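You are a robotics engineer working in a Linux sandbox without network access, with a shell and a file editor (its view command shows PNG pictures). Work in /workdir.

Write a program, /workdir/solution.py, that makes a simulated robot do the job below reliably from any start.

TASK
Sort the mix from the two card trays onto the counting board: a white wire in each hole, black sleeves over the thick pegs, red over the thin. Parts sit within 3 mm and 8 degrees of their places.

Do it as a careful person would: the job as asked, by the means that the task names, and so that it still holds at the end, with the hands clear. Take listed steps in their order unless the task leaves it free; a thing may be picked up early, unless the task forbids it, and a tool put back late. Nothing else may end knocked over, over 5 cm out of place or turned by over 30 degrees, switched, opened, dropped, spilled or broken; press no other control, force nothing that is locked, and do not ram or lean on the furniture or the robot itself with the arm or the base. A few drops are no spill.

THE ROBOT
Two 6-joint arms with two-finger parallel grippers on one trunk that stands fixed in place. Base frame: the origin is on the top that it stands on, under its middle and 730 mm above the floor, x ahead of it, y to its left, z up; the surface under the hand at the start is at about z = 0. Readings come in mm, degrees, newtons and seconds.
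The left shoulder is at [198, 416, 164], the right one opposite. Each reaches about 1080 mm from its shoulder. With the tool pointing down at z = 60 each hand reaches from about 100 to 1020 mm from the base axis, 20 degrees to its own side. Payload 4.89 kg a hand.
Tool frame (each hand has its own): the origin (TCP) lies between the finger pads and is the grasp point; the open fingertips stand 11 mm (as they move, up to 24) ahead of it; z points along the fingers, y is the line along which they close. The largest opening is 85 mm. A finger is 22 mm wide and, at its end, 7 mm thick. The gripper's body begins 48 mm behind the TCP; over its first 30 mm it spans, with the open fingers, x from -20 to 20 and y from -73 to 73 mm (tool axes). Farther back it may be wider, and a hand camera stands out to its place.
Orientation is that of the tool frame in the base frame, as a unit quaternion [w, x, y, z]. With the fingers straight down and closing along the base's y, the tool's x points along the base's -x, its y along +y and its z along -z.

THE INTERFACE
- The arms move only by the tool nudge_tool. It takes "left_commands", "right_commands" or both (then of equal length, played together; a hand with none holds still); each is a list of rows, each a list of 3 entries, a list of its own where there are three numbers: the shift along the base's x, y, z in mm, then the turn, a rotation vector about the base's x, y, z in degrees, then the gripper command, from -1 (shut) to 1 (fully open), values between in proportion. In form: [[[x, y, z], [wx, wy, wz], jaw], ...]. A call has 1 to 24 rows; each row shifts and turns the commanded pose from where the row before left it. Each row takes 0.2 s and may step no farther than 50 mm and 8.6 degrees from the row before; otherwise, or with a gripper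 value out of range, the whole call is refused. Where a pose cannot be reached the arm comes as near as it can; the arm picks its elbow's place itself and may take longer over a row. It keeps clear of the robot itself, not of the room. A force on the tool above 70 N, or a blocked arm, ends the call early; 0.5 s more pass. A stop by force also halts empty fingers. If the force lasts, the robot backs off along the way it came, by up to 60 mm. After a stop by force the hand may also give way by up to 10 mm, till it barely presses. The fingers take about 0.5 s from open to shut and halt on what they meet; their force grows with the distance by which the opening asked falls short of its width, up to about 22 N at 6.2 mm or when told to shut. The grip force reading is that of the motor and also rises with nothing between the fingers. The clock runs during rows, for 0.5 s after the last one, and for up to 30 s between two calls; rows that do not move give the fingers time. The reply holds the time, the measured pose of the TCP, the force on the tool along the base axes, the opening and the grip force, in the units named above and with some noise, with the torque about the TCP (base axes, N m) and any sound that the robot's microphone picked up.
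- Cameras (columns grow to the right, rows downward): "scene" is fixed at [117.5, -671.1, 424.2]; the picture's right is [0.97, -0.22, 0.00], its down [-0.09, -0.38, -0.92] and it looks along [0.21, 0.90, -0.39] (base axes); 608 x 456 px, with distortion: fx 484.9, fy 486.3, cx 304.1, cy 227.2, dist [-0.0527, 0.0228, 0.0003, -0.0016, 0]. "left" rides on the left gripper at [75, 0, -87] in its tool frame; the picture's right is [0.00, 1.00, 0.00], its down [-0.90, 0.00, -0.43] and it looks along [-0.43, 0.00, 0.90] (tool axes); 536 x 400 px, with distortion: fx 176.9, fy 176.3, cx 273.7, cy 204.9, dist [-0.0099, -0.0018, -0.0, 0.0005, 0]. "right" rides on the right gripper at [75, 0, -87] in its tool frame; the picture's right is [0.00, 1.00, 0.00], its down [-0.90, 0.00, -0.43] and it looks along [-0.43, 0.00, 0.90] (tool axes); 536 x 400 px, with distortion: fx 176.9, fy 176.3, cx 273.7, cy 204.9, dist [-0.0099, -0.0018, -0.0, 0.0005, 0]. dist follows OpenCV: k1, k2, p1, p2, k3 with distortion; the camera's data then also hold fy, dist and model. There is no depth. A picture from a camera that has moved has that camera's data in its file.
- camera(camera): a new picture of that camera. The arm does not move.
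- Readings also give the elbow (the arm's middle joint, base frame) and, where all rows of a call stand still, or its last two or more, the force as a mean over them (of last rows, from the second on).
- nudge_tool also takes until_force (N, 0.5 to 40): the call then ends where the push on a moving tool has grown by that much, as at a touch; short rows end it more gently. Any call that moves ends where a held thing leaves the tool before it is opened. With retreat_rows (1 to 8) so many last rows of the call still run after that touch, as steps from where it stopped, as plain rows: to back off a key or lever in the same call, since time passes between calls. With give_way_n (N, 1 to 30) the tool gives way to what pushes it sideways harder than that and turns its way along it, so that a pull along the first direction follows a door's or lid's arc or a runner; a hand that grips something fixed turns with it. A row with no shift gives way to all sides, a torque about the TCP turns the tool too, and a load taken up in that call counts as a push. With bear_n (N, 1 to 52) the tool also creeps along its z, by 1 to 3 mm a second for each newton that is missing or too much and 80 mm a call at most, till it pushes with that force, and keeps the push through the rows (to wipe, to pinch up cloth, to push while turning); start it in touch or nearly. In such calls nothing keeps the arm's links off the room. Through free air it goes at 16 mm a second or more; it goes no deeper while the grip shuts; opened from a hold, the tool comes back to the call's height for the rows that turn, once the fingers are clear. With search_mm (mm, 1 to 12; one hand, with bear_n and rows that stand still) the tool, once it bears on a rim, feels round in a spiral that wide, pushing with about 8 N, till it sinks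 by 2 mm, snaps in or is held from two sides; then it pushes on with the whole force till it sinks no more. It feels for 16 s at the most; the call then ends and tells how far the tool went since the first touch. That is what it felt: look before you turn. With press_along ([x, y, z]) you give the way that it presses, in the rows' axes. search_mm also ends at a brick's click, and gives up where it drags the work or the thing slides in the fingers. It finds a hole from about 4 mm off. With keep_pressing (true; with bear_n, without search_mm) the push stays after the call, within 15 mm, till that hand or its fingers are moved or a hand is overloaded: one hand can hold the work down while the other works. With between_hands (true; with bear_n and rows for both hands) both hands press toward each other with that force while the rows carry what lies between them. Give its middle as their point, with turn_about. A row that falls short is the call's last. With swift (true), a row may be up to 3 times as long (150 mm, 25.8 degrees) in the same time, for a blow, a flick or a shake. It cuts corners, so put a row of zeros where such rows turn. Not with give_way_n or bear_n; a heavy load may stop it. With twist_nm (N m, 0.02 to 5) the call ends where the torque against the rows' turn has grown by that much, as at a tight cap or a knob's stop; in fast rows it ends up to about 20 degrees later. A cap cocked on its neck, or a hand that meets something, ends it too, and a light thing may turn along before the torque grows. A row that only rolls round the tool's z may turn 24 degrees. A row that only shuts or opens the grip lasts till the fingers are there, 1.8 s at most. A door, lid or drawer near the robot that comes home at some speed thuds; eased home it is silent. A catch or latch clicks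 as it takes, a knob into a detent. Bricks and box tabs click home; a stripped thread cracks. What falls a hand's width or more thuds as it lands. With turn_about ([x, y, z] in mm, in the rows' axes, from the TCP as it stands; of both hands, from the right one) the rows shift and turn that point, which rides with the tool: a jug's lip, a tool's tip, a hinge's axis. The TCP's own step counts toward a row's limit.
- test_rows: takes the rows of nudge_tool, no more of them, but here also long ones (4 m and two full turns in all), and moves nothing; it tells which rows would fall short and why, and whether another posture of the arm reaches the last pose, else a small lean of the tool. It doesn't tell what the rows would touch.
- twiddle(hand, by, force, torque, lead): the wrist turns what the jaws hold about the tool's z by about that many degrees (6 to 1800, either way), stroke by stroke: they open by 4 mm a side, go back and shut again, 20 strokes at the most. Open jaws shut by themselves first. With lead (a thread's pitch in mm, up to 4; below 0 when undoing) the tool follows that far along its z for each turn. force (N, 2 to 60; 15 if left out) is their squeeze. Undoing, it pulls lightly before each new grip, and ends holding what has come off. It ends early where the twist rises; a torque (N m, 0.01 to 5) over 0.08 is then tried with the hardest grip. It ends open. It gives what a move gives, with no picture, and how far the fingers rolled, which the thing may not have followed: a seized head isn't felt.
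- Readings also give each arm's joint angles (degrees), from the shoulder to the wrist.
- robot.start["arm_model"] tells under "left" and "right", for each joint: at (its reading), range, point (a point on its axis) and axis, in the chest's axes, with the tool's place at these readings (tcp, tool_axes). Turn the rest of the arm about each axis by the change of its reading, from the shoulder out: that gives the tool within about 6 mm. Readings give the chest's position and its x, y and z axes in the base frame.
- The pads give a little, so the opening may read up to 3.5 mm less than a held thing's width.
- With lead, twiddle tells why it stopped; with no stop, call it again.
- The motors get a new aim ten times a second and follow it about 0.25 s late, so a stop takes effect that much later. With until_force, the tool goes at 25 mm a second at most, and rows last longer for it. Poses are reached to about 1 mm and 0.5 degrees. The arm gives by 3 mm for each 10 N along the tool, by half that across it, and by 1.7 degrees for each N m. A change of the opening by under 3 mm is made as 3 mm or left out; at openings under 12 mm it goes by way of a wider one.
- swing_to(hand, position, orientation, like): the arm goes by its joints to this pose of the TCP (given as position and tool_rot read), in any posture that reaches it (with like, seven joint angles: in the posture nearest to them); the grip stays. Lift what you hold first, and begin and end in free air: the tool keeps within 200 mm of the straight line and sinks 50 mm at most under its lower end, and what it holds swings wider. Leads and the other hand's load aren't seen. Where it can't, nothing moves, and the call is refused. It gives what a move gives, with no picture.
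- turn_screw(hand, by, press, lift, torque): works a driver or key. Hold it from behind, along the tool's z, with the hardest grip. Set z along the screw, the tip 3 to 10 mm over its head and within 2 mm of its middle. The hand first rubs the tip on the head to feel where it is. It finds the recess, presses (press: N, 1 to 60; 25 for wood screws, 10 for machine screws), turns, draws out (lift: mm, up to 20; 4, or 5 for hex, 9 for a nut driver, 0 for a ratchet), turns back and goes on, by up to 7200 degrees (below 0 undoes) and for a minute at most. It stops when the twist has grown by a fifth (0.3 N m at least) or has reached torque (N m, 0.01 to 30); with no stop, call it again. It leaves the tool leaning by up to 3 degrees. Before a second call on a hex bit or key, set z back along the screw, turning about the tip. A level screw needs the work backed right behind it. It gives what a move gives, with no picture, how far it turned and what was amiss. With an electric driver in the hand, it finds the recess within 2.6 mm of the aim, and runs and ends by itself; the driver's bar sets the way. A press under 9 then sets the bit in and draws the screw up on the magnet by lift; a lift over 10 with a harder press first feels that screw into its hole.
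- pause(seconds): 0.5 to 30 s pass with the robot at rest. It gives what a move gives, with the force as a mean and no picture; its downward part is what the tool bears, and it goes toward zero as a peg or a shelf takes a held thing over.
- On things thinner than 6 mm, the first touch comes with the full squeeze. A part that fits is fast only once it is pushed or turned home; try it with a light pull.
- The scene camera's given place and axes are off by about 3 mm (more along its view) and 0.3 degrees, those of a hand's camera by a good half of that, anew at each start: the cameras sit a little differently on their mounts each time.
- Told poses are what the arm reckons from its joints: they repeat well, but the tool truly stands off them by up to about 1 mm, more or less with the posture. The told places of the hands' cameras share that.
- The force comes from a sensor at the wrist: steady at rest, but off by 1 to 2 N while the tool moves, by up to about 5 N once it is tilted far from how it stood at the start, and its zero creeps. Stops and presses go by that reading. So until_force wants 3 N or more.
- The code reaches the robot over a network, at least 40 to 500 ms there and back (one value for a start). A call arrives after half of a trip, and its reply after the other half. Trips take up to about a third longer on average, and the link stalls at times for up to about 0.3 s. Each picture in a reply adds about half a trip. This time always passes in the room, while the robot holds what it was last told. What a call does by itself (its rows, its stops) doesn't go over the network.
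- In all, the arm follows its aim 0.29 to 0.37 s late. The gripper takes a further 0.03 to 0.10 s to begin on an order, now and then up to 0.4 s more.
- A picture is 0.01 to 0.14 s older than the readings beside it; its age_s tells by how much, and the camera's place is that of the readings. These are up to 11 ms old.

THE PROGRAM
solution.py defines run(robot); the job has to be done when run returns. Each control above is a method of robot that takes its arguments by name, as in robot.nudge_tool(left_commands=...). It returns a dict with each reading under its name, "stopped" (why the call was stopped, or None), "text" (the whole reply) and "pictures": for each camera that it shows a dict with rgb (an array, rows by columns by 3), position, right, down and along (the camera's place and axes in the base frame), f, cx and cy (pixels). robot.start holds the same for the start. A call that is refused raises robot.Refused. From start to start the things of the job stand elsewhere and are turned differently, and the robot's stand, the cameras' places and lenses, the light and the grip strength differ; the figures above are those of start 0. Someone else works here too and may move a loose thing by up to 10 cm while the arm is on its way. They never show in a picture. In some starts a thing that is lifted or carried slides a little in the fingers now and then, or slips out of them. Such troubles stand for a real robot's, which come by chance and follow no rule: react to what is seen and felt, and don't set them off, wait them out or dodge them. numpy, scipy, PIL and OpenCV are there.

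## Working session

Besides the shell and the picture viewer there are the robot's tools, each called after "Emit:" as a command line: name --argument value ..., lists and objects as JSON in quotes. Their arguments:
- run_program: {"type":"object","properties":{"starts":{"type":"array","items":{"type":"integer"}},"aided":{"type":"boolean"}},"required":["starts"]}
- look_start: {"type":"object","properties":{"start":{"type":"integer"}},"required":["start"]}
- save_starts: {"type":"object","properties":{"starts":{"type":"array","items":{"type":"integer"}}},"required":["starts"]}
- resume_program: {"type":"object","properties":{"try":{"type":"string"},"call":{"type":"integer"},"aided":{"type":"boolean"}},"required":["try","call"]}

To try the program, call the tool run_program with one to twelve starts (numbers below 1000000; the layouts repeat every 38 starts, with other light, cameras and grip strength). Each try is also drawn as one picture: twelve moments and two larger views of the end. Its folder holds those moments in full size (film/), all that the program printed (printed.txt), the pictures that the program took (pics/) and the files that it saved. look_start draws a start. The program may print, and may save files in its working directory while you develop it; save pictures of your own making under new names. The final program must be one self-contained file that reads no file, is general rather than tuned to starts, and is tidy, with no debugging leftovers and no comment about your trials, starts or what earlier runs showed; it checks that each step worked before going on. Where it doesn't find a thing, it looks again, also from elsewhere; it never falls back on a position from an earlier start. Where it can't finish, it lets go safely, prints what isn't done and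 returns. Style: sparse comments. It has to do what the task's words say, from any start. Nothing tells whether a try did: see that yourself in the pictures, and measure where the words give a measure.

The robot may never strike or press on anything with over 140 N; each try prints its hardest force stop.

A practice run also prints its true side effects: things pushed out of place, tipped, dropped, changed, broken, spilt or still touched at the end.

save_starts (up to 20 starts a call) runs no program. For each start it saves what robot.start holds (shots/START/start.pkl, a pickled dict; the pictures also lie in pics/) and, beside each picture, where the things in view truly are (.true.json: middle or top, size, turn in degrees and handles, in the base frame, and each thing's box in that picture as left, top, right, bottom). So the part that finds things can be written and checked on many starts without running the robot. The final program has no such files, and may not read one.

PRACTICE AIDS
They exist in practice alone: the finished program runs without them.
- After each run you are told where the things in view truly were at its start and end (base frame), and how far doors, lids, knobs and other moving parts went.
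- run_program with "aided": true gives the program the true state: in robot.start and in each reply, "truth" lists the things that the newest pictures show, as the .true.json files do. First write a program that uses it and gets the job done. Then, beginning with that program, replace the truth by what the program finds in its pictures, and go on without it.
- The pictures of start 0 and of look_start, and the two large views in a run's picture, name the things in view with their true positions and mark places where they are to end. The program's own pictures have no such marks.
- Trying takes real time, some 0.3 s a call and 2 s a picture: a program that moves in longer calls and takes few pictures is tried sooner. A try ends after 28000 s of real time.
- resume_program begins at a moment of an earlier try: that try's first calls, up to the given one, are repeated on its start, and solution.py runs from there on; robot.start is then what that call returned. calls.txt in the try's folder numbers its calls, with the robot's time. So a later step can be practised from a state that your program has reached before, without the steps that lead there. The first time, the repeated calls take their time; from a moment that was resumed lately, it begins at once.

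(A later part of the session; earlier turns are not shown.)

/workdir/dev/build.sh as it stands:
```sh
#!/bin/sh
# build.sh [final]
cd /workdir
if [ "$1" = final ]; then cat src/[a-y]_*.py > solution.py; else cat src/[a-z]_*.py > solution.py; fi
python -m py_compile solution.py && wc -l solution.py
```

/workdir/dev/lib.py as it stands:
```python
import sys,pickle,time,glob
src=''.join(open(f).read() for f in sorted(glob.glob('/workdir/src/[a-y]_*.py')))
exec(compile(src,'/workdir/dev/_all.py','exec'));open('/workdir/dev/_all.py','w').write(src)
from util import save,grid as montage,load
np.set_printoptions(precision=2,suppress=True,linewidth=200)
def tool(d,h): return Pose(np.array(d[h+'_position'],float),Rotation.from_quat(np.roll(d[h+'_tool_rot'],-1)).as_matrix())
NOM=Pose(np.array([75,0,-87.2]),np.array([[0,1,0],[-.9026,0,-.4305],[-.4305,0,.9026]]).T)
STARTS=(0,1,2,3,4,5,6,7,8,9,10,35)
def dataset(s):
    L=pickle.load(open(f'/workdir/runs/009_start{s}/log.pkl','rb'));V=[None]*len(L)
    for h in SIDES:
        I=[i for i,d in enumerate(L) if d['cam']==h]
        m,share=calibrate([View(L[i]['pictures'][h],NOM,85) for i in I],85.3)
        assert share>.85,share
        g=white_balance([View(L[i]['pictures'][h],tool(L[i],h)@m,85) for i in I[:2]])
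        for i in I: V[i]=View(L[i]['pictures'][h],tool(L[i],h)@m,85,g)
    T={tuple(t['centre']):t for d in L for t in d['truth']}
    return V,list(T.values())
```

```bash
cd /workdir && cat src/f_job.py
```

```text
# ---------------------------------------------------------------- finding things

STATIONS = {"left": (360, 450, 540), "right": (230, 140, 50, -40, -130)}


class Lookout:
    def __init__(self, room, hands):
        self.room, self.hands = room, hands

    def survey(self, x, height):
        """Find the board, the trays and what stands round them."""
        room, views, pairs = self.room, [], []
        for hand in self.hands:
            hand.asked = 85.0
            hand.shift(max(0.0, 400 - hand.pose.p[2]) * Z, step=45)
        for hand in self.hands:
            snaps = []
            for y in STATIONS[hand.side]:
                hand.travel(Pose(np.array([x, y, height], float), hand.home.R))
                snaps.append(hand.snap())
            if not hand.adjust_camera(snaps):
                raise Setback("the fingertips weren't found in the pictures")
            own = [hand.develop(*snap) for snap in snaps]
            views += own
            pairs += zip(own, own[1:])
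        guess = match_tints(views, board_tints, np.arange(-100, 100, 4), 1)[0]
        board, share = fit_board(views, guess, [6, 6, 0.01, 0.01, 0.01, 3], (4, 2.5, 1.5))
        if share < 0.3:
            raise Setback("the board wasn't found")
        room.board = board
        room.trays = [fit_tray(views, t)[0] for t in match_tints(views, tray_tints, np.arange(-90, 90, 4), 2)]
        room.card = find_card(np.vstack([tall_points(*pair) for pair in pairs]), azimuth_of(board.R[:, 0]))
        room.map_clutter(views)
        for hand in self.hands:
            hand.grip(WIRE.opening)

    def look_down(self, point, height=260):
        """A picture of this point from straight above, or None if no hand gets there."""
        near = nearer_hand(self.hands, point)
        for hand in (near, near.other):
            for z, azimuth in product((height, height + 50), (0, 40, -40, 80, -80, 130, -130)):
                pose = Pose(point * [1, 1, 0] + z * Z + 55 * heading(azimuth), leaning(azimuth, 0))
                if in_range(inverse(hand.side, pose)):
                    hand.other.go_home()
                    if self.room.gap_along(hand, [pose], 20)[0] > TRAVEL_GAP:
                        with suppress(Setback):
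                            hand.travel(pose)
                            return hand.look()
        return None

    def scan(self, point, height=260):
        """Look at the bench round a point and note the trays and loose parts there."""
        room = self.room
        view = self.look_down(point, height)
        if view is None:
            return None
        self.follow_trays(view, point)
        reach = 0.65 * height
        found = [part for kind in KINDS for part in self.parts_in(view, kind, point[:2] - reach, point[:2] + reach)]
        room.loose = found + [
            old for old in room.loose
            if (np.any(abs(old.centre - point)[:2] > reach - 10) or not view.sees(old.centre[None])[0])
            and all(np.linalg.norm(old.centre - new.centre) > 12 for new in found)]
        return view

    def follow_trays(self, view, point):
        guesses = match_tints([view], tray_tints, np.arange(-90, 90, 4), 2)
        for i, known in enumerate(self.room.trays):
            if np.linalg.norm((known.p - point)[:2]) < 180:
                tray, share = fit_tray([view], known)
                for guess in guesses:
                    if np.linalg.norm(guess.p - known.p) < 160:
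                        rival, rival_share = fit_tray([view], guess)
                        if rival_share > share + 0.1:
                            tray, share = rival, rival_share
                if share > 0.4:
                    self.room.trays[i] = tray

    def parts_in(self, view, kind, low, high):
        room, eye, fits, parts = self.room, view.pose.p, [], []
        usual = (RAIL_TOP if kind is WIRE else TRAY_FLOOR) + kind.radius
        spots = spot_parts(view, kind, low, high, usual)
        if kind is not WIRE:
            upright = replace(kind, length=2 * kind.radius + 4)
            spots += [(centre, -Z) for centre, _ in spot_parts(view, upright, low, high, usual)]
        for centre, axis in spots:
            r, g, b = view.look(centre[None])[0][0]
            if kind is BLACK and b < 0.75 * r or kind is RED and g > 0.62 * r:
                continue
            part = Part(kind, centre, axis)
            for blur in (1.2, 1.2, 0.8):
                height = room.settle(kind, part.centre, part.axis).centre[2]
                centre = eye + (part.centre - eye) * (height - eye[2]) / (part.centre[2] - eye[2])
                part, contrast, explained = fit_loose(view, room.settle(kind, centre, part.axis), [blur])
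            if explained > (0.55 if kind is WIRE else 0.66) and contrast > 0.3:
                fits.append((explained - 0.05 * part.standing, part))
        for _, part in sorted(fits, key=lambda fit: -fit[0]):
            if all(np.linalg.norm(part.centre - p.centre) > kind.radius + 8 for p in parts):
                parts.append(part)
        seats = np.array([room.seated(slot).centre for slot in room.slots if slot.kind is kind])
        return [part for part in parts if np.linalg.norm(seats - part.centre, axis=1).min() > 3.5
                and not room.hides(np.linspace(part.centre, eye, 60))]

    def inspect(self):
        """Look at the board from several sides and note which places are filled."""
        room, seen = self.room, set()
        for x, y in ((-10, -60), (-10, 60), (-40, 0)):
            view = self.scan(room.board([x, y, 0]), 190)
            if view:
                board = refit_board(view, room.board)[0]
                seen |= {slot for slot in room.slots if is_seated(view, board, slot)}
        for slot in room.slots:
            slot.filled = slot in seen

    def search(self):
        """Scan one place after another: the trays, the board, then the bench round them."""
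        room = self.room
        known = [tray.p for tray in room.trays] + [room.board.p]
        for height, offset in ((230, 0), (180, 75)):
            grid = level_grid(MAP_LOW + offset, MAP_HIGH, 0, 150).reshape(-1, 3)
            away = np.linalg.norm(grid[:, None] - known, axis=2).min(1)
            for point in [*known, *grid[np.argsort(away)][np.sort(away) < 260]]:
                self.scan(point, height)
                yield True


# ---------------------------------------------------------------- choosing grasps

HOVER, FLOOR_GAP, ABOVE_MOUTH = 32.0, 0.7, 14.0
PLACING_LEANS, CARRYING_LEANS = (34, 39, 28, 22), (0, 12, -12, 25, -25)


@dataclass
class Grasp:
    hand: Hand
    part: Part
    sign: int       # which end of the part is to go down
    lean: float     # of the fingers, from square to the part
    twist: float
    hold: float     # of the pads' corner from the other end

    @property
    def axis(self):
        return self.sign * self.part.axis

    @property
    def azimuth(self):
        return azimuth_of(self.axis) * (not self.part.standing) + self.twist

    @property
    def pitch(self):
        return self.lean + np.degrees(np.arcsin(self.axis[2]))

    def load(self, pose):
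        """The part in tool axes once the fingers have shut on it at this pose."""
        centre, axis = pose.local(self.part.centre), self.axis @ pose.R
        aligned = unit(axis * [1, 0, 1])
        centre += (self.part.kind.length / 2 - self.hold) * (aligned - axis)
        return Part(self.part.kind, centre * [1, 0, 1], aligned)


class Planner:
    def __init__(self, room, hands):
        self.room, self.hands = room, hands

    def grasp_pose(self, grasp):
        part, kind, R = grasp.part, grasp.part.kind, leaning(grasp.azimuth, grasp.pitch)
        corner = (part.centre + (grasp.hold - kind.length / 2) * grasp.axis
                  + (kind.radius + 2.6) * unit(np.cross(R[:, 1], grasp.axis)))
        pose = Pose(corner - R @ PAD_CORNERS[0], R)
        return pose.moved(max(0.0, FLOOR_GAP - self.floor_gap(grasp, pose)) * Z)

    def floor_gap(self, grasp, pose):
        return pose(PAD_CORNERS)[:, 2].min() - self.room.ground(grasp.part.centre)

    def viewpoint(self, grasp):
        """The pose from which the part shows ahead of the fingers."""
        back = 0.53 * max(0.0, PLACING_LEANS[0] - grasp.pitch) * heading(grasp.azimuth)
        return self.grasp_pose(grasp).moved(HOVER * Z + back)

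    def grasp_gap(self, grasp):
        pose = self.grasp_pose(grasp)
        poses = [pose.moved(z * Z) for z in (max(0.0, 4 - self.floor_gap(grasp, pose)), 9, 18, HOVER)]
        return self.room.gap_along(grasp.hand, poses + [self.viewpoint(grasp)], grasp.part.kind.opening, grasp.part)

    def grasps(self, part, leans):
        """Ways to take a part, the best first."""
        kind, rated = part.kind, []
        if part.standing:
            ways, holds = [(1, [twist]) for twist in range(0, 360, 15)], [kind.holds[0] - 4]
        else:
            ways, holds = [(sign, (0, 8, -8, 15, -15)) for sign in (1, -1)], kind.holds
        for hand, lean, (sign, twists) in product(self.hands, leans, ways):
            if leans is CARRYING_LEANS:
                holds = [kind.length / 2 - 11 + np.clip(lean, -9, 11)]
            for twist, (rank, hold) in product(twists, enumerate(holds)):
                grasp = Grasp(hand, part, sign, lean, twist, hold)
                gap, strain = self.grasp_gap(grasp)
                if gap > 0:
                    awkward = 0.2 * (abs(lean - leans[0]) + abs(twist) * (not part.standing)) + 0.4 * rank
                    far = hand is not nearer_hand(self.hands, part.centre)
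                    rated.append((awkward + 2 * max(0, 3.5 - gap) + strain + 8 * far, grasp))
                if gap > 3.5:
                    break
        return [grasp for _, grasp in sorted(rated, key=lambda pair: pair[0])]

    def place_pose(self, board, slot, load, azimuth, height):
        """The tool pose that holds the load upright with its lower end this high over the slot."""
        lean = np.degrees(np.arctan2(load.axis[2], -load.axis[0]))
        R = leaning(azimuth_of(board.R[:, 0]) + azimuth + 180, lean - 90)
        return Pose(board(slot.at(height)) - R @ load.tip, R)

    def hover_pose(self, slot, load, azimuth):
        return self.place_pose(self.room.board, slot, load, azimuth, slot.kind.mouth + ABOVE_MOUTH + 15)

    def release_height(self, slot, load):
        """How low the load's end can go before it or the fingertips are nearly down."""
        overhang = ((PAD_CORNERS - load.tip) @ load.axis).max()
        return max(slot.kind.mouth - slot.kind.depth, (STRIP_TOP if slot.kind is WIRE else BOARD_TOP) + 3 + overhang)

    def retreat(self, pose):
        back = -unit(pose.R[:, 2] * [1, 1, 0])
        return [pose.moved(a * back + b * Z) for a, b in ((6, 4), (18, 12), (33, 21), (48, 30))]

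    def placing_gap(self, hand, slot, load, azimuth):
        heights = np.linspace(slot.kind.mouth + ABOVE_MOUTH + 15, self.release_height(slot, load), 3)
        poses = [self.place_pose(self.room.board, slot, load, azimuth, height) for height in heights]
        return self.room.gap_along(hand, poses + self.retreat(poses[-1]), slot.kind.opening, slot)

    def placing(self, hand, load, start):
        """A slot for the load and the direction from which the hand can come to it, or None."""
        room, kind = self.room, load.kind
        slots = room.vacant(kind)[::-1 if hand.side == "left" else 1]
        share = max(1, sum(p.kind is kind and nearer_hand(self.hands, p.centre) is hand for p in room.loose)
                    + (hand.load is not None))
        # Each hand fills its share of a row from the middle outward, so that it needn't reach over parts.
        for slot in sorted(slots[:share][::-1] + slots[share:], key=lambda slot: slot.misses // 2):
            rated = []
            for azimuth in range(-130, 131, 5):
                gap, strain = self.placing_gap(hand, slot, load, azimuth)
                if gap > WORK_GAP:
                    rated.append((abs(azimuth) / 60 + max(0, 5 - gap) + strain, azimuth))
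            for _, azimuth in sorted(rated)[:8:4]:
                if room.route(hand, start, self.hover_pose(slot, load, azimuth), kind.opening, load):
                    return slot, azimuth
        return None

    def can_get_to(self, grasp):
        return self.room.route(grasp.hand, grasp.hand.pose, self.viewpoint(grasp), grasp.part.kind.opening)

    def direct_grasps(self, part):
        """Grasps with which the part can go straight to its place."""
        if part.centre[2] - self.room.ground(part.centre) < 3:
            return
        for grasp in self.grasps(part, PLACING_LEANS)[:8]:
            pose = self.grasp_pose(grasp)
            if self.placing(grasp.hand, grasp.load(pose), pose.moved((HOVER + 8) * Z)) and self.can_get_to(grasp):
                yield grasp

    def transfer(self, part):
        """A grasp, and the same for a place in a tray from where the part can go straight to the board; or None."""
        room, kind = self.room, part.kind
        grasps = [] if part.standing else list(islice(filter(self.can_get_to, self.grasps(part, CARRYING_LEANS)), 4))
        columns, yaws = ((0,), (0, 180, 25, -25, 155, -155)) if kind is WIRE else ((-62, 62), range(0, 360, 45))
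        spots = [room.settle(kind, tray([x, y, 0]), tray.R @ heading(yaw))
                 for tray, x, y, yaw in product(room.trays, columns, (0, -60, 60), yaws)]
        for spot in sorted(spots, key=lambda spot: np.linalg.norm(spot.centre - part.centre)):
            if not room.misses(spot) and all(np.linalg.norm(spot.centre - p.centre) > 45 for p in room.loose):
                for grasp in grasps:
                    laid = replace(grasp, part=spot)
                    if self.grasp_gap(laid)[0] > 0:
                        if next(self.direct_grasps(spot), None):
                            return grasp, laid
                        break
        return None

    def choose(self, kind):
        """The next grasp and, if the part has to be laid elsewhere first, where."""
        busy = max(self.hands, key=lambda hand: np.linalg.norm(hand.pose.p - hand.home.p))
        misses = self.room.misses
        parts = [part for part in self.room.loose if part.kind is kind and misses(part) < 6]
        parts.sort(key=lambda part: (misses(part), nearer_hand(self.hands, part.centre) is not busy))
        for part in parts:
            nearer_hand(self.hands, part.centre).other.go_home()
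            transfer = misses(part) in (2, 4) and self.transfer(part)
            grasps = [] if transfer else list(islice(self.direct_grasps(part), 1 + misses(part)))
            if transfer or grasps:
                return transfer or (grasps[-1], None)
        for hand in self.hands:
            hand.go_home()
        return next(filter(None, map(self.transfer, parts)), None)


# ---------------------------------------------------------------- the job

HOPS = [r * heading(a) for r, step in ((2, 60), (4, 45)) for a in range(0, 360, step)]
PATIENCE = 60


class Job:
    def __init__(self, robot):
        self.room = Room()
        reading = dict(robot.start)
        self.hands = [Hand(robot, reading, self.room, side) for side in SIDES]
        self.hands[0].other, self.hands[1].other = self.hands[::-1]
        self.lookout, self.planner = Lookout(self.room, self.hands), Planner(self.room, self.hands)
        self.setbacks = 0

    def pick(self, grasp):
        planner, hand, part, kind = self.planner, grasp.hand, grasp.part, grasp.part.kind
        hand.other.go_home()
        hand.asked = kind.opening
        hand.travel(planner.viewpoint(grasp))
        seen, _, explained = fit_loose(hand.look(), part)
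        shift = seen.centre - part.centre
        if explained < 0.5 or np.linalg.norm(shift) > 8:
            raise Setback(f"the {kind.name} isn't where it was")
        # This low view is good across the part; along it, the one from above was better.
        part.centre, part.axis = seen.centre - (shift @ part.axis) * part.axis, seen.axis
        pose = planner.grasp_pose(grasp)
        way = line(hand.pose, pose.moved((HOVER - 6) * Z), 15)
        if planner.grasp_gap(grasp)[0] < -1 or not hand.reaches(way + line(way[-1], pose, 8)):
            raise Setback(f"no room to take the {kind.name}")
        hand.play(way)
        if hand.play(line(hand.pose, pose.moved(3 * Z), 4), guard=4):
            raise Setback("the fingers met something")
        error = 0.0
        if planner.floor_gap(grasp, pose) < 1:
            touched = hand.play(line(hand.pose, pose.moved(-4 * Z), 0.6), guard=3)
            error = planner.floor_gap(grasp, hand.pose)
            if not touched or abs(error) > 2.5:
                raise Setback("the floor isn't where it should be")
            hand.shift(FLOOR_GAP * Z * (kind is not WIRE))
        elif hand.play(line(hand.pose, pose, 1), guard=4):
            raise Setback("the fingers met something")
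        if not hand.take(kind):
            raise Setback(f"the fingers missed the {kind.name}")
        hand.load, hand.origin = grasp.load(hand.pose.moved(-error * Z)), hand.pose
        self.room.loose.remove(part)
        hand.play([hand.pose.moved(z * Z) for z in (2, 6, 14, 24, HOVER + 8)])

    def lay(self, hand, pose):
        hand.travel(pose.moved((HOVER + 8) * Z), rest=1)
        if not hand.play(line(hand.pose, pose.moved(8 * Z), 4), guard=3):
            hand.play(line(hand.pose, pose, 1), guard=3)
        hand.let_go()
        hand.shift(HOVER * Z, step=8)

    def check_load(self, hand, view):
        kind = hand.load.kind
        load = hand.holds(kind) and hand.load if kind is WIRE else gauge(view, hand.pose, hand.load)
        if not load:
            raise Setback(f"the {kind.name} isn't in the fingers as it was")
        hand.load = load

    def insert(self, hand, mouth, goal):
        """Lower the load into a hole or over a peg, following their chamfers. Tells whether it met nothing."""
        tip, aim, hops = hand.load.tip, mouth, iter(HOPS)

        def depth():
            return mouth[2] - hand.pose(tip)[2]

        for attempt in range(14 if hand.load.kind is WIRE else 3):
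            hand.trim(tip, aim)
            hand.play([], rest=3)
            unloaded = hand.force
            if not (hand.shift((depth() - 5) * Z, 0.6, guard=6) or hand.shift((depth() - goal) * Z, 1.2, guard=6)):
                return attempt == 0
            for _ in range(round(goal) + 5):
                hand.shift(-Z, rest=3)
                push = hand.force - unloaded
                if push[2] > 3.5 or depth() > goal - 0.5:
                    break
            if depth() > 0.6 * goal:
                return False
            if np.linalg.norm(push[:2]) > 0.7:
                aim = hand.pose(tip) + 0.8 * unit(push * [1, 1, 0])
            else:
                aim = mouth + next(hops)
            hand.shift((depth() + 3) * Z)
        raise Setback(f"the {hand.load.kind.name} didn't go in")

    def approach(self, hand):
        """Bring the load over a vacant place. Returns that, the hand's direction and the board as seen from there."""
        room, planner, kind = self.room, self.planner, hand.load.kind
        for _ in range(3):
            placing = planner.placing(hand, hand.load, hand.pose)
            if placing is None:
                break
            slot, azimuth = placing
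            hover = planner.hover_pose(slot, hand.load, azimuth)
            hand.travel(hover, rest=0)
            hand.play(line(hand.pose, hover.moved(-15 * Z), 5), rest=2)
            view = hand.look()
            self.check_load(hand, view)
            board, share = refit_board(view, room.board)
            if share < 0.4:
                slot.misses += 1
                raise Setback("the board isn't where it was")
            if planner.placing_gap(hand, slot, hand.load, azimuth)[0] > -1:
                return slot, azimuth, board
            hand.shift(15 * Z)
        raise Setback(f"no way to a place for the {kind.name}")

    def place(self, hand):
        planner, kind = self.planner, hand.load.kind
        slot, azimuth, board = self.approach(hand)
        slot.misses += 1
        goal = kind.mouth - planner.release_height(slot, hand.load)
        if goal < 6:
            raise Setback(f"the {kind.name} sits badly in the fingers")
        if hand.play(line(hand.pose, planner.place_pose(board, slot, hand.load, azimuth, kind.mouth + 4), 5), 1, guard=5):
            raise Setback(f"the {kind.name} met something")
        mouth = board(slot.at(kind.mouth))
        smooth = False
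        with suppress(Slip):
            smooth = self.insert(hand, mouth, goal)
        if kind is BLACK or not smooth:
            self.check_load(hand, hand.look())
        miss = hand.pose(hand.load.tip) - mouth
        if miss[2] > -3 or kind is not WIRE and np.linalg.norm(miss[:2]) > 0.4 * kind.radius + 1.5:
            raise Setback(f"the {kind.name} isn't in its place")
        hand.let_go()
        slot.filled = True
        hand.play(planner.retreat(hand.pose), rest=2)
        view = hand.look()
        if not is_seated(view, refit_board(view, board)[0], slot):
            raise Setback(f"the {kind.name} doesn't show in its place")

    def recover(self, hand, part):
        """Lay down what the hand still holds, get clear and look at how things stand."""
        where = hand.pose.p
        for _ in range(5):
            with suppress(Setback):
                if hand.load:
                    hand.grip(max(0, hand.load.kind.squeeze - 4))
                    if not hand.holds(hand.load.kind):
                        hand.load, where = None, hand.pose.p
                if hand.pose.p[2] < self.room.ground(hand.pose.p) + 50:
                    hand.shift(30 * Z, step=6)
                if hand.load:
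                    self.lay(hand, hand.origin)
                break
        else:
            raise Setback(f"the {hand.side} hand is stuck")
        self.room.missed.append(replace(part))
        if part not in self.room.loose:
            self.room.loose.append(part)
        if np.linalg.norm((where - self.room.board.p)[:2]) < 180:
            self.lookout.inspect()
        elif np.linalg.norm(where - part.centre) > 100:
            self.lookout.scan(where)
        self.lookout.scan(part.centre)

    def move(self, grasp, laid):
        hand = grasp.hand
        try:
            self.pick(grasp)
            if laid:
                self.lay(hand, self.planner.grasp_pose(laid))
                self.room.loose.append(laid.part)
                self.lookout.scan(laid.part.centre)
            else:
                self.place(hand)
        except Setback as setback:
            print(f"Trying again: {setback}.")
            self.setbacks += 1
            self.recover(hand, grasp.part)

    def fill(self, kind):
        lookouts = self.lookout.search()
        while self.room.vacant(kind) and self.setbacks < PATIENCE:
            plan = self.planner.choose(kind)
            if plan:
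                self.move(*plan)
                lookouts = self.lookout.search()
            elif not next(lookouts, False):
                return

    def work(self):
        for x, height in ((345, 400), (325, 430), (365, 380)):
            try:
                self.lookout.survey(x, height)
                break
            except Setback as setback:
                print(f"Looking again: {setback}.")
        else:
            raise Setback("the work wasn't found")
        for tray in list(self.room.trays):
            self.lookout.scan(tray.p)
        for _ in range(3):
            for kind in KINDS:
                self.fill(kind)
            self.lookout.inspect()
            if not any(map(self.room.vacant, KINDS)):
                return

    def finish(self):
        for hand in self.hands:
            with suppress(Setback):
                if hand.load:
                    hand.shift(-(hand.pose.p[2] - 10) * Z, step=4, guard=4)
                    hand.let_go()
                    hand.shift(60 * Z)
            with suppress(Setback):
                hand.go_home()
        missing = [f"{len(slots)} x {kind.name}" for kind in KINDS if (slots := self.room.vacant(kind))]
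        print(f"Not done: {', '.join(missing)} not in place." if missing else "All parts are in place.")


def run(robot):
    job = Job(robot)
    try:
        job.work()
    except Setback as setback:
        print(f"Giving up: {setback}.")
    job.finish()
```

```bash
cd /workdir && cat src/z_debug.py; ls dev; cat dev/views.py dev/ed.py dev/calls.py
```

```text
# ======== debug hooks (not in the final program)
import pickle as _pk, sys as _sys, time as _time, traceback as _tb
np.set_printoptions(precision=2, suppress=True, linewidth=220)
_LOG = []
_run = run


class _Spy:
    def __init__(s, robot):
        s.r = robot; s.start = robot.start; s.Refused = robot.Refused; s.truth = None
        _LOG.append(('start', None, robot.start, None))

    def __getattr__(s, name):
        def call(**kw):
            out = getattr(s.r, name)(**kw)
            f = _sys._getframe(1); st = []
            while f is not None:
                if isinstance(f.f_locals.get('self'), (Job, Lookout, Planner)): st.append((f.f_code.co_name, f.f_lineno))
                f = f.f_back
            _LOG.append((name, kw, out, st))
            if out.get('truth') is not None: s.truth = out['truth']
            return out
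        return call


def _note(*a):
    with open('notes.txt', 'a') as f: _print(f'[{len(_LOG) - 1} {_JOB[0].hands[0].reading["t"]:.0f}s]', *a, file=f)


import builtins as _b
_print = _b.print
def print(*a):
    _note('>>>', *a); _print(len(_LOG) - 1, *[str(x).replace('Trying again: ', '') for x in a])


_JOB = []
_VIEWS = []
_init = Job.__init__
def _init2(self, robot):
    _init(self, robot); _JOB[:] = [self]
Job.__init__ = _init2
_look = Hand.look
def _look2(self):
    v = _look(self); f = _sys._getframe(1)
    keep = {k: x for k, x in f.f_locals.items() if k in ('azimuth', 'lean')}
    if self.load: keep['load'] = (self.load.kind.name, self.load.centre.copy(), self.load.axis.copy())
    for k in ('slot', 'part'):
        x = f.f_locals.get(k)
        if isinstance(x, Part): keep[k] = (x.kind.name, x.centre.copy(), x.axis.copy())
        if isinstance(x, Slot): keep[k] = (x.kind.name, x.y)
    b = self.room.board
    _VIEWS.append(dict(call=len(_LOG) - 1, side=self.side, fn=f.f_code.co_name, line=f.f_lineno, tool=(self.pose.p, self.pose.R), mount=(self.mount.p, self.mount.R),
                       balance=self.balance, width=self.width, board=(b.p, b.R), trays=[(t.p, t.R) for t in self.room.trays], filled=[s.filled for s in self.room.slots], card=self.room.card and (self.room.card[0].p, self.room.card[0].R, self.room.card[1]), held=self.load is not None, **keep))
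    return v
Hand.look = _look2


def _truth(near):
    T = _JOB[0].hands[0].robot.truth
    if not T: return None
    t = min(T, key=lambda t: np.linalg.norm(np.array(t['centre']) - near))
    return np.array(t['centre'], float), t['tilt']


def _traced(name, report):
    cls = Job if hasattr(Job, name) else Lookout; fn = getattr(cls, name); code = fn.__code__
    def wrapped(self, *a, **k):
        box = {}
        def prof(frame, event, arg):
            if event == 'call' and frame.f_code is code and 'f' not in box: box['f'] = frame; _sys.setprofile(None)
        _sys.setprofile(prof)
        try: return fn(self, *a, **k)
        finally:
            _sys.setprofile(None)
            try: report(dict(box['f'].f_locals))
            except Exception as e: _note(name, 'report failed', repr(e))
    setattr(cls, name, wrapped)


def _r(l, *keys):
    return ' '.join(f'{k}={np.round(l[k], 2) if not isinstance(l[k], (bool, str, type(None))) else l[k]}' for k in keys if k in l)


def _pick(l):
    g = l['grasp']; h = g.hand; t = _truth(g.part.centre); d = t[0] - g.part.centre if t else 0 * Z
    _note('PICK', h.side[0], g.part.kind.name[:5], g.part.centre.round(), f'az {g.azimuth:.0f} lean {g.lean} hold {g.hold} w {h.width}/{h.reading[h.side + "_grip_force"]}', _r(l, 'explained', 'error'), f'along {d @ g.axis:.1f} side {d @ np.cross(Z, g.axis):.1f}')


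def _check(l):
    h = l['hand']; P = h.pose; ld = h.load; o = ''
    if l['kind'] is not WIRE: o = f'gauge {np.array(gauge.debug)} lean {np.degrees(np.arctan2(ld.axis[2], -ld.axis[0])):.0f}'
    if _truth(P.p):
        c, tilt = _truth(P(ld.centre)); d = P.local(c) - ld.centre
        o += f' truth-est along {d @ ld.axis:.1f} perp {d @ np.cross(Y, ld.axis):.1f} tilt {min(tilt, 180 - tilt)}'
    _note('    load', o)


def _place(l):
    o = ''
    if 'slot' in l:
        s = l['slot']; c = l['self'].room.seated(s).centre; o = f'y {s.y} '
        if 'board' in l: o += f"board {l['board'](s.at(30)) - l['self'].room.board(s.at(30))} "
        if s.filled: o += f"seat {np.round(wire_shows.debug if s.kind is WIRE else is_seated.debug, 2)} "
        if _truth(c): o += f'truth {_truth(c)[0]} tilt {_truth(c)[1]}'
    _note('  PLACE', _r(l, 'azimuth', 'share', 'miss'), o)


def _inspect(l):
    _note('INSPECT', ''.join('01'[s.filled] for s in l['self'].room.slots))


def _lay(l):
    _note('  LAY', l['pose'].p.round())


def _insert(l):
    _note('    ins', l['attempt'], _r(l, 'push'), f"depth {l['depth']():.1f}/{l['goal']:.1f}", 'end', (l['hand'].pose(l['tip']) - l['mouth'])[:2])


def _scan(l):
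    room = l['self'].room
    _note('SCAN', l['point'].round(), [sum(p.kind is k for p in room.loose) for k in KINDS], [(t.p[:2].round().tolist(), round(azimuth_of(t.R[:, 0]))) for t in room.trays])


def _survey(l):
    room = l['self'].room
    _note('SURVEY', room.board.p, round(azimuth_of(room.board.R[:, 0]), 1), _r(l, 'share'), room.card and (room.card[0].p, round(azimuth_of(room.card[0].R[:, 0])), room.card[1]), [h.mount.p for h in l['self'].hands])


for _n, _f in (('pick', _pick), ('place', _place), ('scan', _scan), ('insert', _insert), ('survey', _survey), ('check_load', _check), ('inspect', _inspect), ('lay', _lay)): _traced(_n, _f)


PATIENCE = 14


def run(robot):
    t0 = _time.time()
    try: _run(_Spy(robot))
    except Exception: print(_tb.format_exc())
    finally:
        print('real', round(_time.time() - t0), 'cpu', round(_time.process_time()))
        _pk.dump([(m, _LOG[m['call']][2]['pictures'][m['side']], _LOG[m['call']][2].get('truth')) for m in _VIEWS], open('views.pkl', 'wb'))
        _pk.dump(([(n, kw, {k: x for k, x in o.items() if k != 'pictures'}, st) for n, kw, o, st in _LOG], _VIEWS), open('log.pkl', 'wb'))
_all.py
basic.py
build.sh
bundle.py
cal0.pkl
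calls.py
cards.pkl
ed.py
ext.py
flip.py
kin0.py
lib.py
m1.py
m2.py
m3.py
m4.py
mkprobe.py
poses.pkl
quant.py
selfc.py
show.py
solution_debug_017.py
src_017
t1.py
t10.py
t11.py
t12.py
t13.py
t14.py
t15.py
t16.py
t17.py
t18.py
t2.py
t3.py
t4.py
t5.py
t6.py
t7.py
t8.py
t9.py
track.py
util.py
views.py
from lib import *
def views(run):
    L,V=pickle.load(open(f'/workdir/runs/{run}/log.pkl','rb'));out=[]
    for m in V:
        pic=L[m['call']][2]['pictures'][m['side']];T=Pose(*m['tool'])
        v=View(pic,T@Pose(*m['mount']),m['width'],m['balance']);v.meta=m;v.tool=T;v.truth=L[m['call']][2].get('truth');out.append(v)
    return L,out
KIND={k.name:k for k in KINDS}
def crop(v,centre,half,k,marks=()):
    c=np.round(centre).astype(int);im=np.clip(v.rgb,0,255).astype(np.uint8)
    im=cv2.getRectSubPix(im,(2*half[0]+1,2*half[1]+1),(float(c[0]),float(c[1])));im=cv2.resize(im,None,fx=k,fy=k,interpolation=cv2.INTER_CUBIC)
    for pts,col in marks:
        for p in np.atleast_2d(pts): cv2.circle(im,tuple(np.round((p-c+half+.5)*k-.5).astype(int).tolist()),1,col,-1)
    cv2.putText(im,str(v.meta['call']),(3,14),0,.5,(0,255,255),1)
    return im
def vs(run,test=lambda m:True):
    for m,pic,truth in pickle.load(open(f'/workdir/runs/{run}/views.pkl','rb')):
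        if test(m):
            T=Pose(*m['tool']);v=View(pic,T@Pose(*m['mount']),m['width'],m['balance']);v.meta=m;v.tool=T;v.truth=truth;v.run=run
            if 'load' in m: v.load=Part(KIND[m['load'][0]],*m['load'][1:])
            yield v
def room_of(m):
    r=Room();r.board=Pose(*m['board']);r.trays=[Pose(*t) for t in m['trays']];r.clutter=np.full((5,5),1e3)
    if m['card']: r.card=(Pose(*m['card'][:2]),m['card'][2])
    for s,f in zip(r.slots,m['filled']): s.filled=f
    return r
def sub(path, old, new, count=1):
    s=open(path).read(); assert old in s, (path, old); open(path,'w').write(s.replace(old,new,count))
def between(path, a, b, new):
    s=open(path).read(); i=s.index(a); j=s.index(b,i) if b else len(s); open(path,'w').write(s[:i]+new+s[j:])
from lib import *
L,V=pickle.load(open(sys.argv[1]+'/log.pkl','rb'))
prev={}
for i,(n,kw,o,st) in enumerate(L):
    if n in('nudge_tool','start','pause'):
        if kw and n=='nudge_tool' and int(sys.argv[2])<=i<=int(sys.argv[3]):
            h='left' if 'left_commands' in kw else 'right';r=kw[h+'_commands'];a,b=tool(prev,h),tool(o,h)
            print(i,st[0][0][:5],st[0][1],h[0],len(r),'cmd',np.sum([x[0] for x in r],0),'moved',b.p-a.p,'rot',np.sum([x[1] for x in r],0),turn_between(a.R,b.R),'p',b.p,'F',o[h+'_force'],'w',o[h+'_gripper_width'],f"{o['t']-prev['t']:.1f}s",(o['stopped'] or '')[:60])
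        prev=o
```

```bash
cd /workdir && sh dev/build.sh
```

```text
1707 solution.py
```

Emit:
run_program --starts '[1,4,5,6,7,8,19,35]' --aided true

```text
start 1: the program ran to its end; ended at 730 s after 394 calls; force stops 0; side effects: none; picture: runs/020_start1/film.png
truly, at the start (base frame, mm): white wire offcut middle [309.0, 564.0, 13.0], turned -178.0 degrees; black rubber sleeve middle [374.0, 567.0, 10.0], turned -159.0 degrees; red plastic sleeve middle [377.0, 503.0, 8.0], turned -159.0 degrees; white wire offcut middle [307.0, 500.0, 13.0], turned 0.0 degrees; black rubber sleeve middle [376.0, 435.0, 10.0], turned -159.0 degrees; black rubber sleeve middle [243.0, 533.0, 10.0], turned -159.0 degrees; white wire offcut middle [312.0, 434.0, 13.0], turned -178.0 degrees; red plastic sleeve middle [242.0, 455.0, 8.0], turned -159.0 degrees; red plastic sleeve middle [263.0, -56.0, 8.0], turned -5.0 degrees; white wire offcut middle [322.0, -86.0, 13.0], turned -4.0 degrees; black rubber sleeve middle [373.0, -133.0, 10.0], turned -4.0 degrees; black rubber sleeve middle [235.0, -118.0, 10.0], turned -4.0 degrees; white wire offcut middle [297.0, -148.0, 13.0], turned 156.0 degrees; red plastic sleeve middle [343.0, -205.0, 8.0], turned -4.0 degrees; white wire offcut middle [270.0, -203.0, 13.0], turned -22.0 degrees; black rubber sleeve middle [209.0, -181.0, 10.0], turned -5.0 degrees
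truly, at the end (base frame, mm): white wire offcut middle [437.0, 305.0, 43.0], turned -85.0 degrees; black rubber sleeve middle [383.0, 263.0, 29.0], turned -98.0 degrees; red plastic sleeve middle [333.0, 263.0, 26.0], turned -72.0 degrees; white wire offcut middle [437.0, 220.0, 43.0], turned 21.0 degrees; black rubber sleeve middle [383.0, 221.0, 29.0], turned 31.0 degrees; black rubber sleeve middle [383.0, 305.0, 29.0], turned -105.0 degrees; white wire offcut middle [437.0, 263.0, 43.0], turned -95.0 degrees; red plastic sleeve middle [333.0, 221.0, 26.0], turned 37.0 degrees; red plastic sleeve middle [333.0, 137.0, 26.0], turned 60.0 degrees; white wire offcut middle [437.0, 137.0, 43.0], turned -1.0 degrees; black rubber sleeve middle [383.0, 179.0, 29.0], turned 78.0 degrees; black rubber sleeve middle [383.0, 137.0, 29.0], turned 72.0 degrees; white wire offcut middle [437.0, 179.0, 43.0], turned 6.0 degrees; red plastic sleeve middle [333.0, 179.0, 26.0], turned 93.0 degrees; white wire offcut middle [436.0, 95.0, 43.0], turned 70.0 degrees; black rubber sleeve middle [383.0, 95.0, 29.0], turned 77.0 degrees
206 the fingers missed the black sleeve.
299 the red sleeve isn't where it was.
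394 All parts are in place.
394 real 457 cpu 68

start 4: the program ran to its end; ended at 809 s after 383 calls; force stops 0; side effects: none; picture: runs/020_start4/film.png
truly, at the start (base frame, mm): white wire offcut middle [286.0, 589.0, 13.0], turned -177.0 degrees; black rubber sleeve middle [351.0, 592.0, 10.0], turned -158.0 degrees; red plastic sleeve middle [354.0, 528.0, 8.0], turned -158.0 degrees; white wire offcut middle [284.0, 525.0, 13.0], turned 0.0 degrees; black rubber sleeve middle [354.0, 460.0, 10.0], turned -158.0 degrees; black rubber sleeve middle [220.0, 558.0, 10.0], turned -158.0 degrees; white wire offcut middle [290.0, 459.0, 13.0], turned -178.0 degrees; red plastic sleeve middle [220.0, 480.0, 8.0], turned -158.0 degrees; red plastic sleeve middle [279.0, -77.0, 8.0], turned 5.0 degrees; white wire offcut middle [342.0, -97.0, 13.0], turned 5.0 degrees; black rubber sleeve middle [401.0, -135.0, 10.0], turned 5.0 degrees; black rubber sleeve middle [262.0, -143.0, 10.0], turned 5.0 degrees; white wire offcut middle [328.0, -162.0, 13.0], turned 165.0 degrees; red plastic sleeve middle [383.0, -211.0, 8.0], turned 5.0 degrees; white wire offcut middle [310.0, -221.0, 13.0], turned -13.0 degrees; black rubber sleeve middle [246.0, -209.0, 10.0], turned 5.0 degrees
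truly, at the end (base frame, mm): 
383 All parts are in place.
383 real 468 cpu 60

start 5: the program ran to its end; ended at 880 s after 386 calls; force stops 0; side effects: none; picture: runs/020_start5/film.png
truly, at the start (base frame, mm): white wire offcut middle [301.0, 606.0, 13.0], turned 177.0 degrees; black rubber sleeve middle [366.0, 603.0, 10.0], turned -164.0 degrees; red plastic sleeve middle [363.0, 539.0, 8.0], turned -164.0 degrees; white wire offcut middle [293.0, 543.0, 13.0], turned -6.0 degrees; black rubber sleeve middle [356.0, 472.0, 10.0], turned -164.0 degrees; black rubber sleeve middle [232.0, 582.0, 10.0], turned -164.0 degrees; white wire offcut middle [292.0, 477.0, 13.0], turned 176.0 degrees; red plastic sleeve middle [225.0, 504.0, 8.0], turned -164.0 degrees; red plastic sleeve middle [222.0, 0.0, 8.0], turned 5.0 degrees; white wire offcut middle [285.0, -20.0, 13.0], turned 5.0 degrees; black rubber sleeve middle [344.0, -57.0, 10.0], turned 5.0 degrees; black rubber sleeve middle [205.0, -66.0, 10.0], turned 5.0 degrees; white wire offcut middle [271.0, -84.0, 13.0], turned 165.0 degrees; red plastic sleeve middle [326.0, -133.0, 8.0], turned 5.0 degrees; white wire offcut middle [253.0, -144.0, 13.0], turned -12.0 degrees; black rubber sleeve middle [189.0, -132.0, 10.0], turned 5.0 degrees
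truly, at the end (base frame, mm): 
386 All parts are in place.
386 real 502 cpu 62

start 6: the program ran to its end; ended at 828 s after 421 calls; force stops 0; side effects: none; picture: runs/020_start6/film.png
truly, at the start (base frame, mm): white wire offcut middle [520.0, 488.0, 13.0], turned 126.0 degrees; black rubber sleeve middle [559.0, 436.0, 10.0], turned 145.0 degrees; red plastic sleeve middle [507.0, 398.0, 8.0], turned 145.0 degrees; white wire offcut middle [466.0, 455.0, 13.0], turned -56.0 degrees; black rubber sleeve middle [450.0, 361.0, 10.0], turned 145.0 degrees; black rubber sleeve middle [457.0, 527.0, 10.0], turned 145.0 degrees; white wire offcut middle [414.0, 414.0, 13.0], turned 126.0 degrees; red plastic sleeve middle [392.0, 483.0, 8.0], turned 145.0 degrees; red plastic sleeve middle [154.0, -60.0, 8.0], turned -12.0 degrees; white wire offcut middle [209.0, -97.0, 13.0], turned -11.0 degrees; black rubber sleeve middle [254.0, -150.0, 10.0], turned -12.0 degrees; black rubber sleeve middle [118.0, -118.0, 10.0], turned -12.0 degrees; white wire offcut middle [177.0, -155.0, 13.0], turned 149.0 degrees; red plastic sleeve middle [216.0, -217.0, 8.0], turned -11.0 degrees; white wire offcut middle [143.0, -207.0, 13.0], turned -29.0 degrees; black rubber sleeve middle [85.0, -178.0, 10.0], turned -12.0 degrees
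truly, at the end (base frame, mm): white wire offcut middle [455.0, 190.0, 43.0], turned -106.0 degrees; black rubber sleeve middle [356.0, 168.0, 29.0], turned -107.0 degrees; red plastic sleeve middle [351.0, 233.0, 26.0], turned -108.0 degrees; black rubber sleeve middle [415.0, 228.0, 29.0], turned -56.0 degrees; black rubber sleeve middle [386.0, 198.0, 29.0], turned -86.0 degrees; white wire offcut middle [394.0, 129.0, 43.0], turned -112.0 degrees; red plastic sleeve middle [321.0, 203.0, 26.0], turned -92.0 degrees; red plastic sleeve middle [261.0, 144.0, 26.0], turned -113.0 degrees; white wire offcut middle [304.0, 40.0, 43.0], turned 30.0 degrees; black rubber sleeve middle [297.0, 109.0, 29.0], turned -121.0 degrees; black rubber sleeve middle [267.0, 79.0, 29.0], turned 32.0 degrees; white wire offcut middle [334.0, 71.0, 43.0], turned 72.0 degrees; red plastic sleeve middle [291.0, 174.0, 26.0], turned 75.0 degrees; white wire offcut middle [365.0, 101.0, 43.0], turned -80.0 degrees; black rubber sleeve middle [327.0, 139.0, 29.0], turned -121.0 degrees; flask cup middle [176.0, -518.0, 232.0], turned 162.0 degrees
206 the fingers missed the black sleeve.
421 All parts are in place.
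421 real 511 cpu 83

start 7: the program ran to its end; ended at 826 s after 417 calls; force stops 0; side effects: none; picture: runs/020_start7/film.png
truly, at the start (base frame, mm): white wire offcut middle [341.0, 583.0, 13.0], turned 177.0 degrees; black rubber sleeve middle [406.0, 580.0, 10.0], turned -164.0 degrees; red plastic sleeve middle [403.0, 516.0, 8.0], turned -164.0 degrees; white wire offcut middle [333.0, 520.0, 13.0], turned -6.0 degrees; black rubber sleeve middle [396.0, 449.0, 10.0], turned -164.0 degrees; black rubber sleeve middle [272.0, 559.0, 10.0], turned -164.0 degrees; white wire offcut middle [332.0, 454.0, 13.0], turned 176.0 degrees; red plastic sleeve middle [265.0, 481.0, 8.0], turned -164.0 degrees; red plastic sleeve middle [240.0, 8.0, 8.0], turned -1.0 degrees; white wire offcut middle [301.0, -18.0, 13.0], turned -1.0 degrees; black rubber sleeve middle [356.0, -61.0, 10.0], turned -1.0 degrees; black rubber sleeve middle [216.0, -56.0, 10.0], turned -1.0 degrees; white wire offcut middle [281.0, -81.0, 13.0], turned 159.0 degrees; red plastic sleeve middle [330.0, -135.0, 8.0], turned -1.0 degrees; white wire offcut middle [257.0, -139.0, 13.0], turned -18.0 degrees; black rubber sleeve middle [194.0, -120.0, 10.0], turned -1.0 degrees
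truly, at the end (base frame, mm): 
179 no room to take the black sleeve.
266 the fingers missed the black sleeve.
417 All parts are in place.
417 real 508 cpu 71

start 8: the program ran to its end; ended at 736 s after 381 calls; force stops 0; side effects: none; picture: runs/020_start8/film.png
truly, at the start (base frame, mm): white wire offcut middle [360.0, 583.0, 13.0], turned -171.0 degrees; black rubber sleeve middle [425.0, 593.0, 10.0], turned -153.0 degrees; red plastic sleeve middle [434.0, 530.0, 8.0], turned -153.0 degrees; white wire offcut middle [365.0, 519.0, 13.0], turned 6.0 degrees; black rubber sleeve middle [440.0, 462.0, 10.0], turned -153.0 degrees; black rubber sleeve middle [297.0, 546.0, 10.0], turned -153.0 degrees; white wire offcut middle [377.0, 454.0, 13.0], turned -172.0 degrees; red plastic sleeve middle [306.0, 468.0, 8.0], turned -153.0 degrees; red plastic sleeve middle [381.0, -75.0, 8.0], turned 32.0 degrees; white wire offcut middle [446.0, -63.0, 13.0], turned 33.0 degrees; black rubber sleeve middle [516.0, -69.0, 10.0], turned 32.0 degrees; black rubber sleeve middle [396.0, -141.0, 10.0], turned 32.0 degrees; white wire offcut middle [464.0, -127.0, 13.0], turned -168.0 degrees; red plastic sleeve middle [535.0, -145.0, 8.0], turned 33.0 degrees; white wire offcut middle [475.0, -188.0, 13.0], turned 15.0 degrees; black rubber sleeve middle [413.0, -207.0, 10.0], turned 32.0 degrees
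truly, at the end (base frame, mm): 
381 All parts are in place.
381 real 449 cpu 69

start 19: the program ran to its end; ended at 1000 s after 432 calls; force stops 0; side effects: none; picture: runs/020_start19/film.png
truly, at the start (base frame, mm): white wire offcut middle [300.0, 561.0, 13.0], turned -174.0 degrees; black rubber sleeve middle [365.0, 568.0, 10.0], turned -155.0 degrees; red plastic sleeve middle [371.0, 504.0, 8.0], turned -156.0 degrees; white wire offcut middle [301.0, 497.0, 13.0], turned 3.0 degrees; black rubber sleeve middle [374.0, 436.0, 10.0], turned -155.0 degrees; black rubber sleeve middle [235.0, 527.0, 10.0], turned -155.0 degrees; white wire offcut middle [310.0, 432.0, 13.0], turned -175.0 degrees; red plastic sleeve middle [240.0, 449.0, 8.0], turned -155.0 degrees; red plastic sleeve middle [163.0, -78.0, 8.0], turned 35.0 degrees; white wire offcut middle [228.0, -63.0, 13.0], turned 36.0 degrees; black rubber sleeve middle [297.0, -65.0, 10.0], turned 35.0 degrees; black rubber sleeve middle [181.0, -143.0, 10.0], turned 35.0 degrees; white wire offcut middle [248.0, -126.0, 13.0], turned -165.0 degrees; red plastic sleeve middle [320.0, -140.0, 8.0], turned 35.0 degrees; white wire offcut middle [263.0, -186.0, 13.0], turned 18.0 degrees; black rubber sleeve middle [201.0, -208.0, 10.0], turned 35.0 degrees
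truly, at the end (base frame, mm): white wire offcut middle [437.0, 306.0, 43.0], turned -84.0 degrees; black rubber sleeve middle [383.0, 263.0, 29.0], turned -99.0 degrees; red plastic sleeve middle [333.0, 263.0, 26.0], turned -44.0 degrees; white wire offcut middle [437.0, 263.0, 43.0], turned -95.0 degrees; black rubber sleeve middle [383.0, 221.0, 29.0], turned 39.0 degrees; black rubber sleeve middle [383.0, 305.0, 29.0], turned -15.0 degrees; white wire offcut middle [437.0, 221.0, 43.0], turned 21.0 degrees; red plastic sleeve middle [333.0, 221.0, 26.0], turned 40.0 degrees; red plastic sleeve middle [333.0, 179.0, 26.0], turned 96.0 degrees; white wire offcut middle [437.0, 95.0, 43.0], turned 71.0 degrees; black rubber sleeve middle [383.0, 95.0, 29.0], turned 5.0 degrees; black rubber sleeve middle [383.0, 179.0, 29.0], turned 77.0 degrees; white wire offcut middle [437.0, 137.0, 43.0], turned 2.0 degrees; red plastic sleeve middle [333.0, 137.0, 26.0], turned 85.0 degrees; white wire offcut middle [438.0, 179.0, 43.0], turned 7.0 degrees; black rubber sleeve middle [383.0, 137.0, 29.0], turned 76.0 degrees
344 the red sleeve didn't go in.
432 All parts are in place.
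432 real 559 cpu 78

start 35: the program ran to its end; ended at 779 s after 398 calls; force stops 0; side effects: none; picture: runs/020_start35/film.png
truly, at the start (base frame, mm): white wire offcut middle [551.0, 493.0, 13.0], turned 118.0 degrees; black rubber sleeve middle [581.0, 435.0, 10.0], turned 137.0 degrees; red plastic sleeve middle [525.0, 405.0, 8.0], turned 137.0 degrees; white wire offcut middle [492.0, 467.0, 13.0], turned -65.0 degrees; black rubber sleeve middle [463.0, 377.0, 10.0], turned 137.0 degrees; black rubber sleeve middle [494.0, 540.0, 10.0], turned 137.0 degrees; white wire offcut middle [435.0, 435.0, 13.0], turned 117.0 degrees; red plastic sleeve middle [424.0, 506.0, 8.0], turned 137.0 degrees; red plastic sleeve middle [188.0, -38.0, 8.0], turned -28.0 degrees; white wire offcut middle [230.0, -89.0, 13.0], turned -28.0 degrees; black rubber sleeve middle [259.0, -152.0, 10.0], turned -28.0 degrees; black rubber sleeve middle [138.0, -83.0, 10.0], turned -28.0 degrees; black rubber sleeve middle [88.0, -130.0, 10.0], turned -28.0 degrees; leaflet middle [570.0, 54.0, 133.0], turned -135.0 degrees; card tray middle [491.0, 465.0, 10.0], turned -154.0 degrees; card tray middle [185.0, -131.0, 10.0], turned -137.0 degrees
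truly, at the end (base frame, mm): 
262 no room to take the black sleeve.
398 All parts are in place.
398 real 502 cpu 83
```

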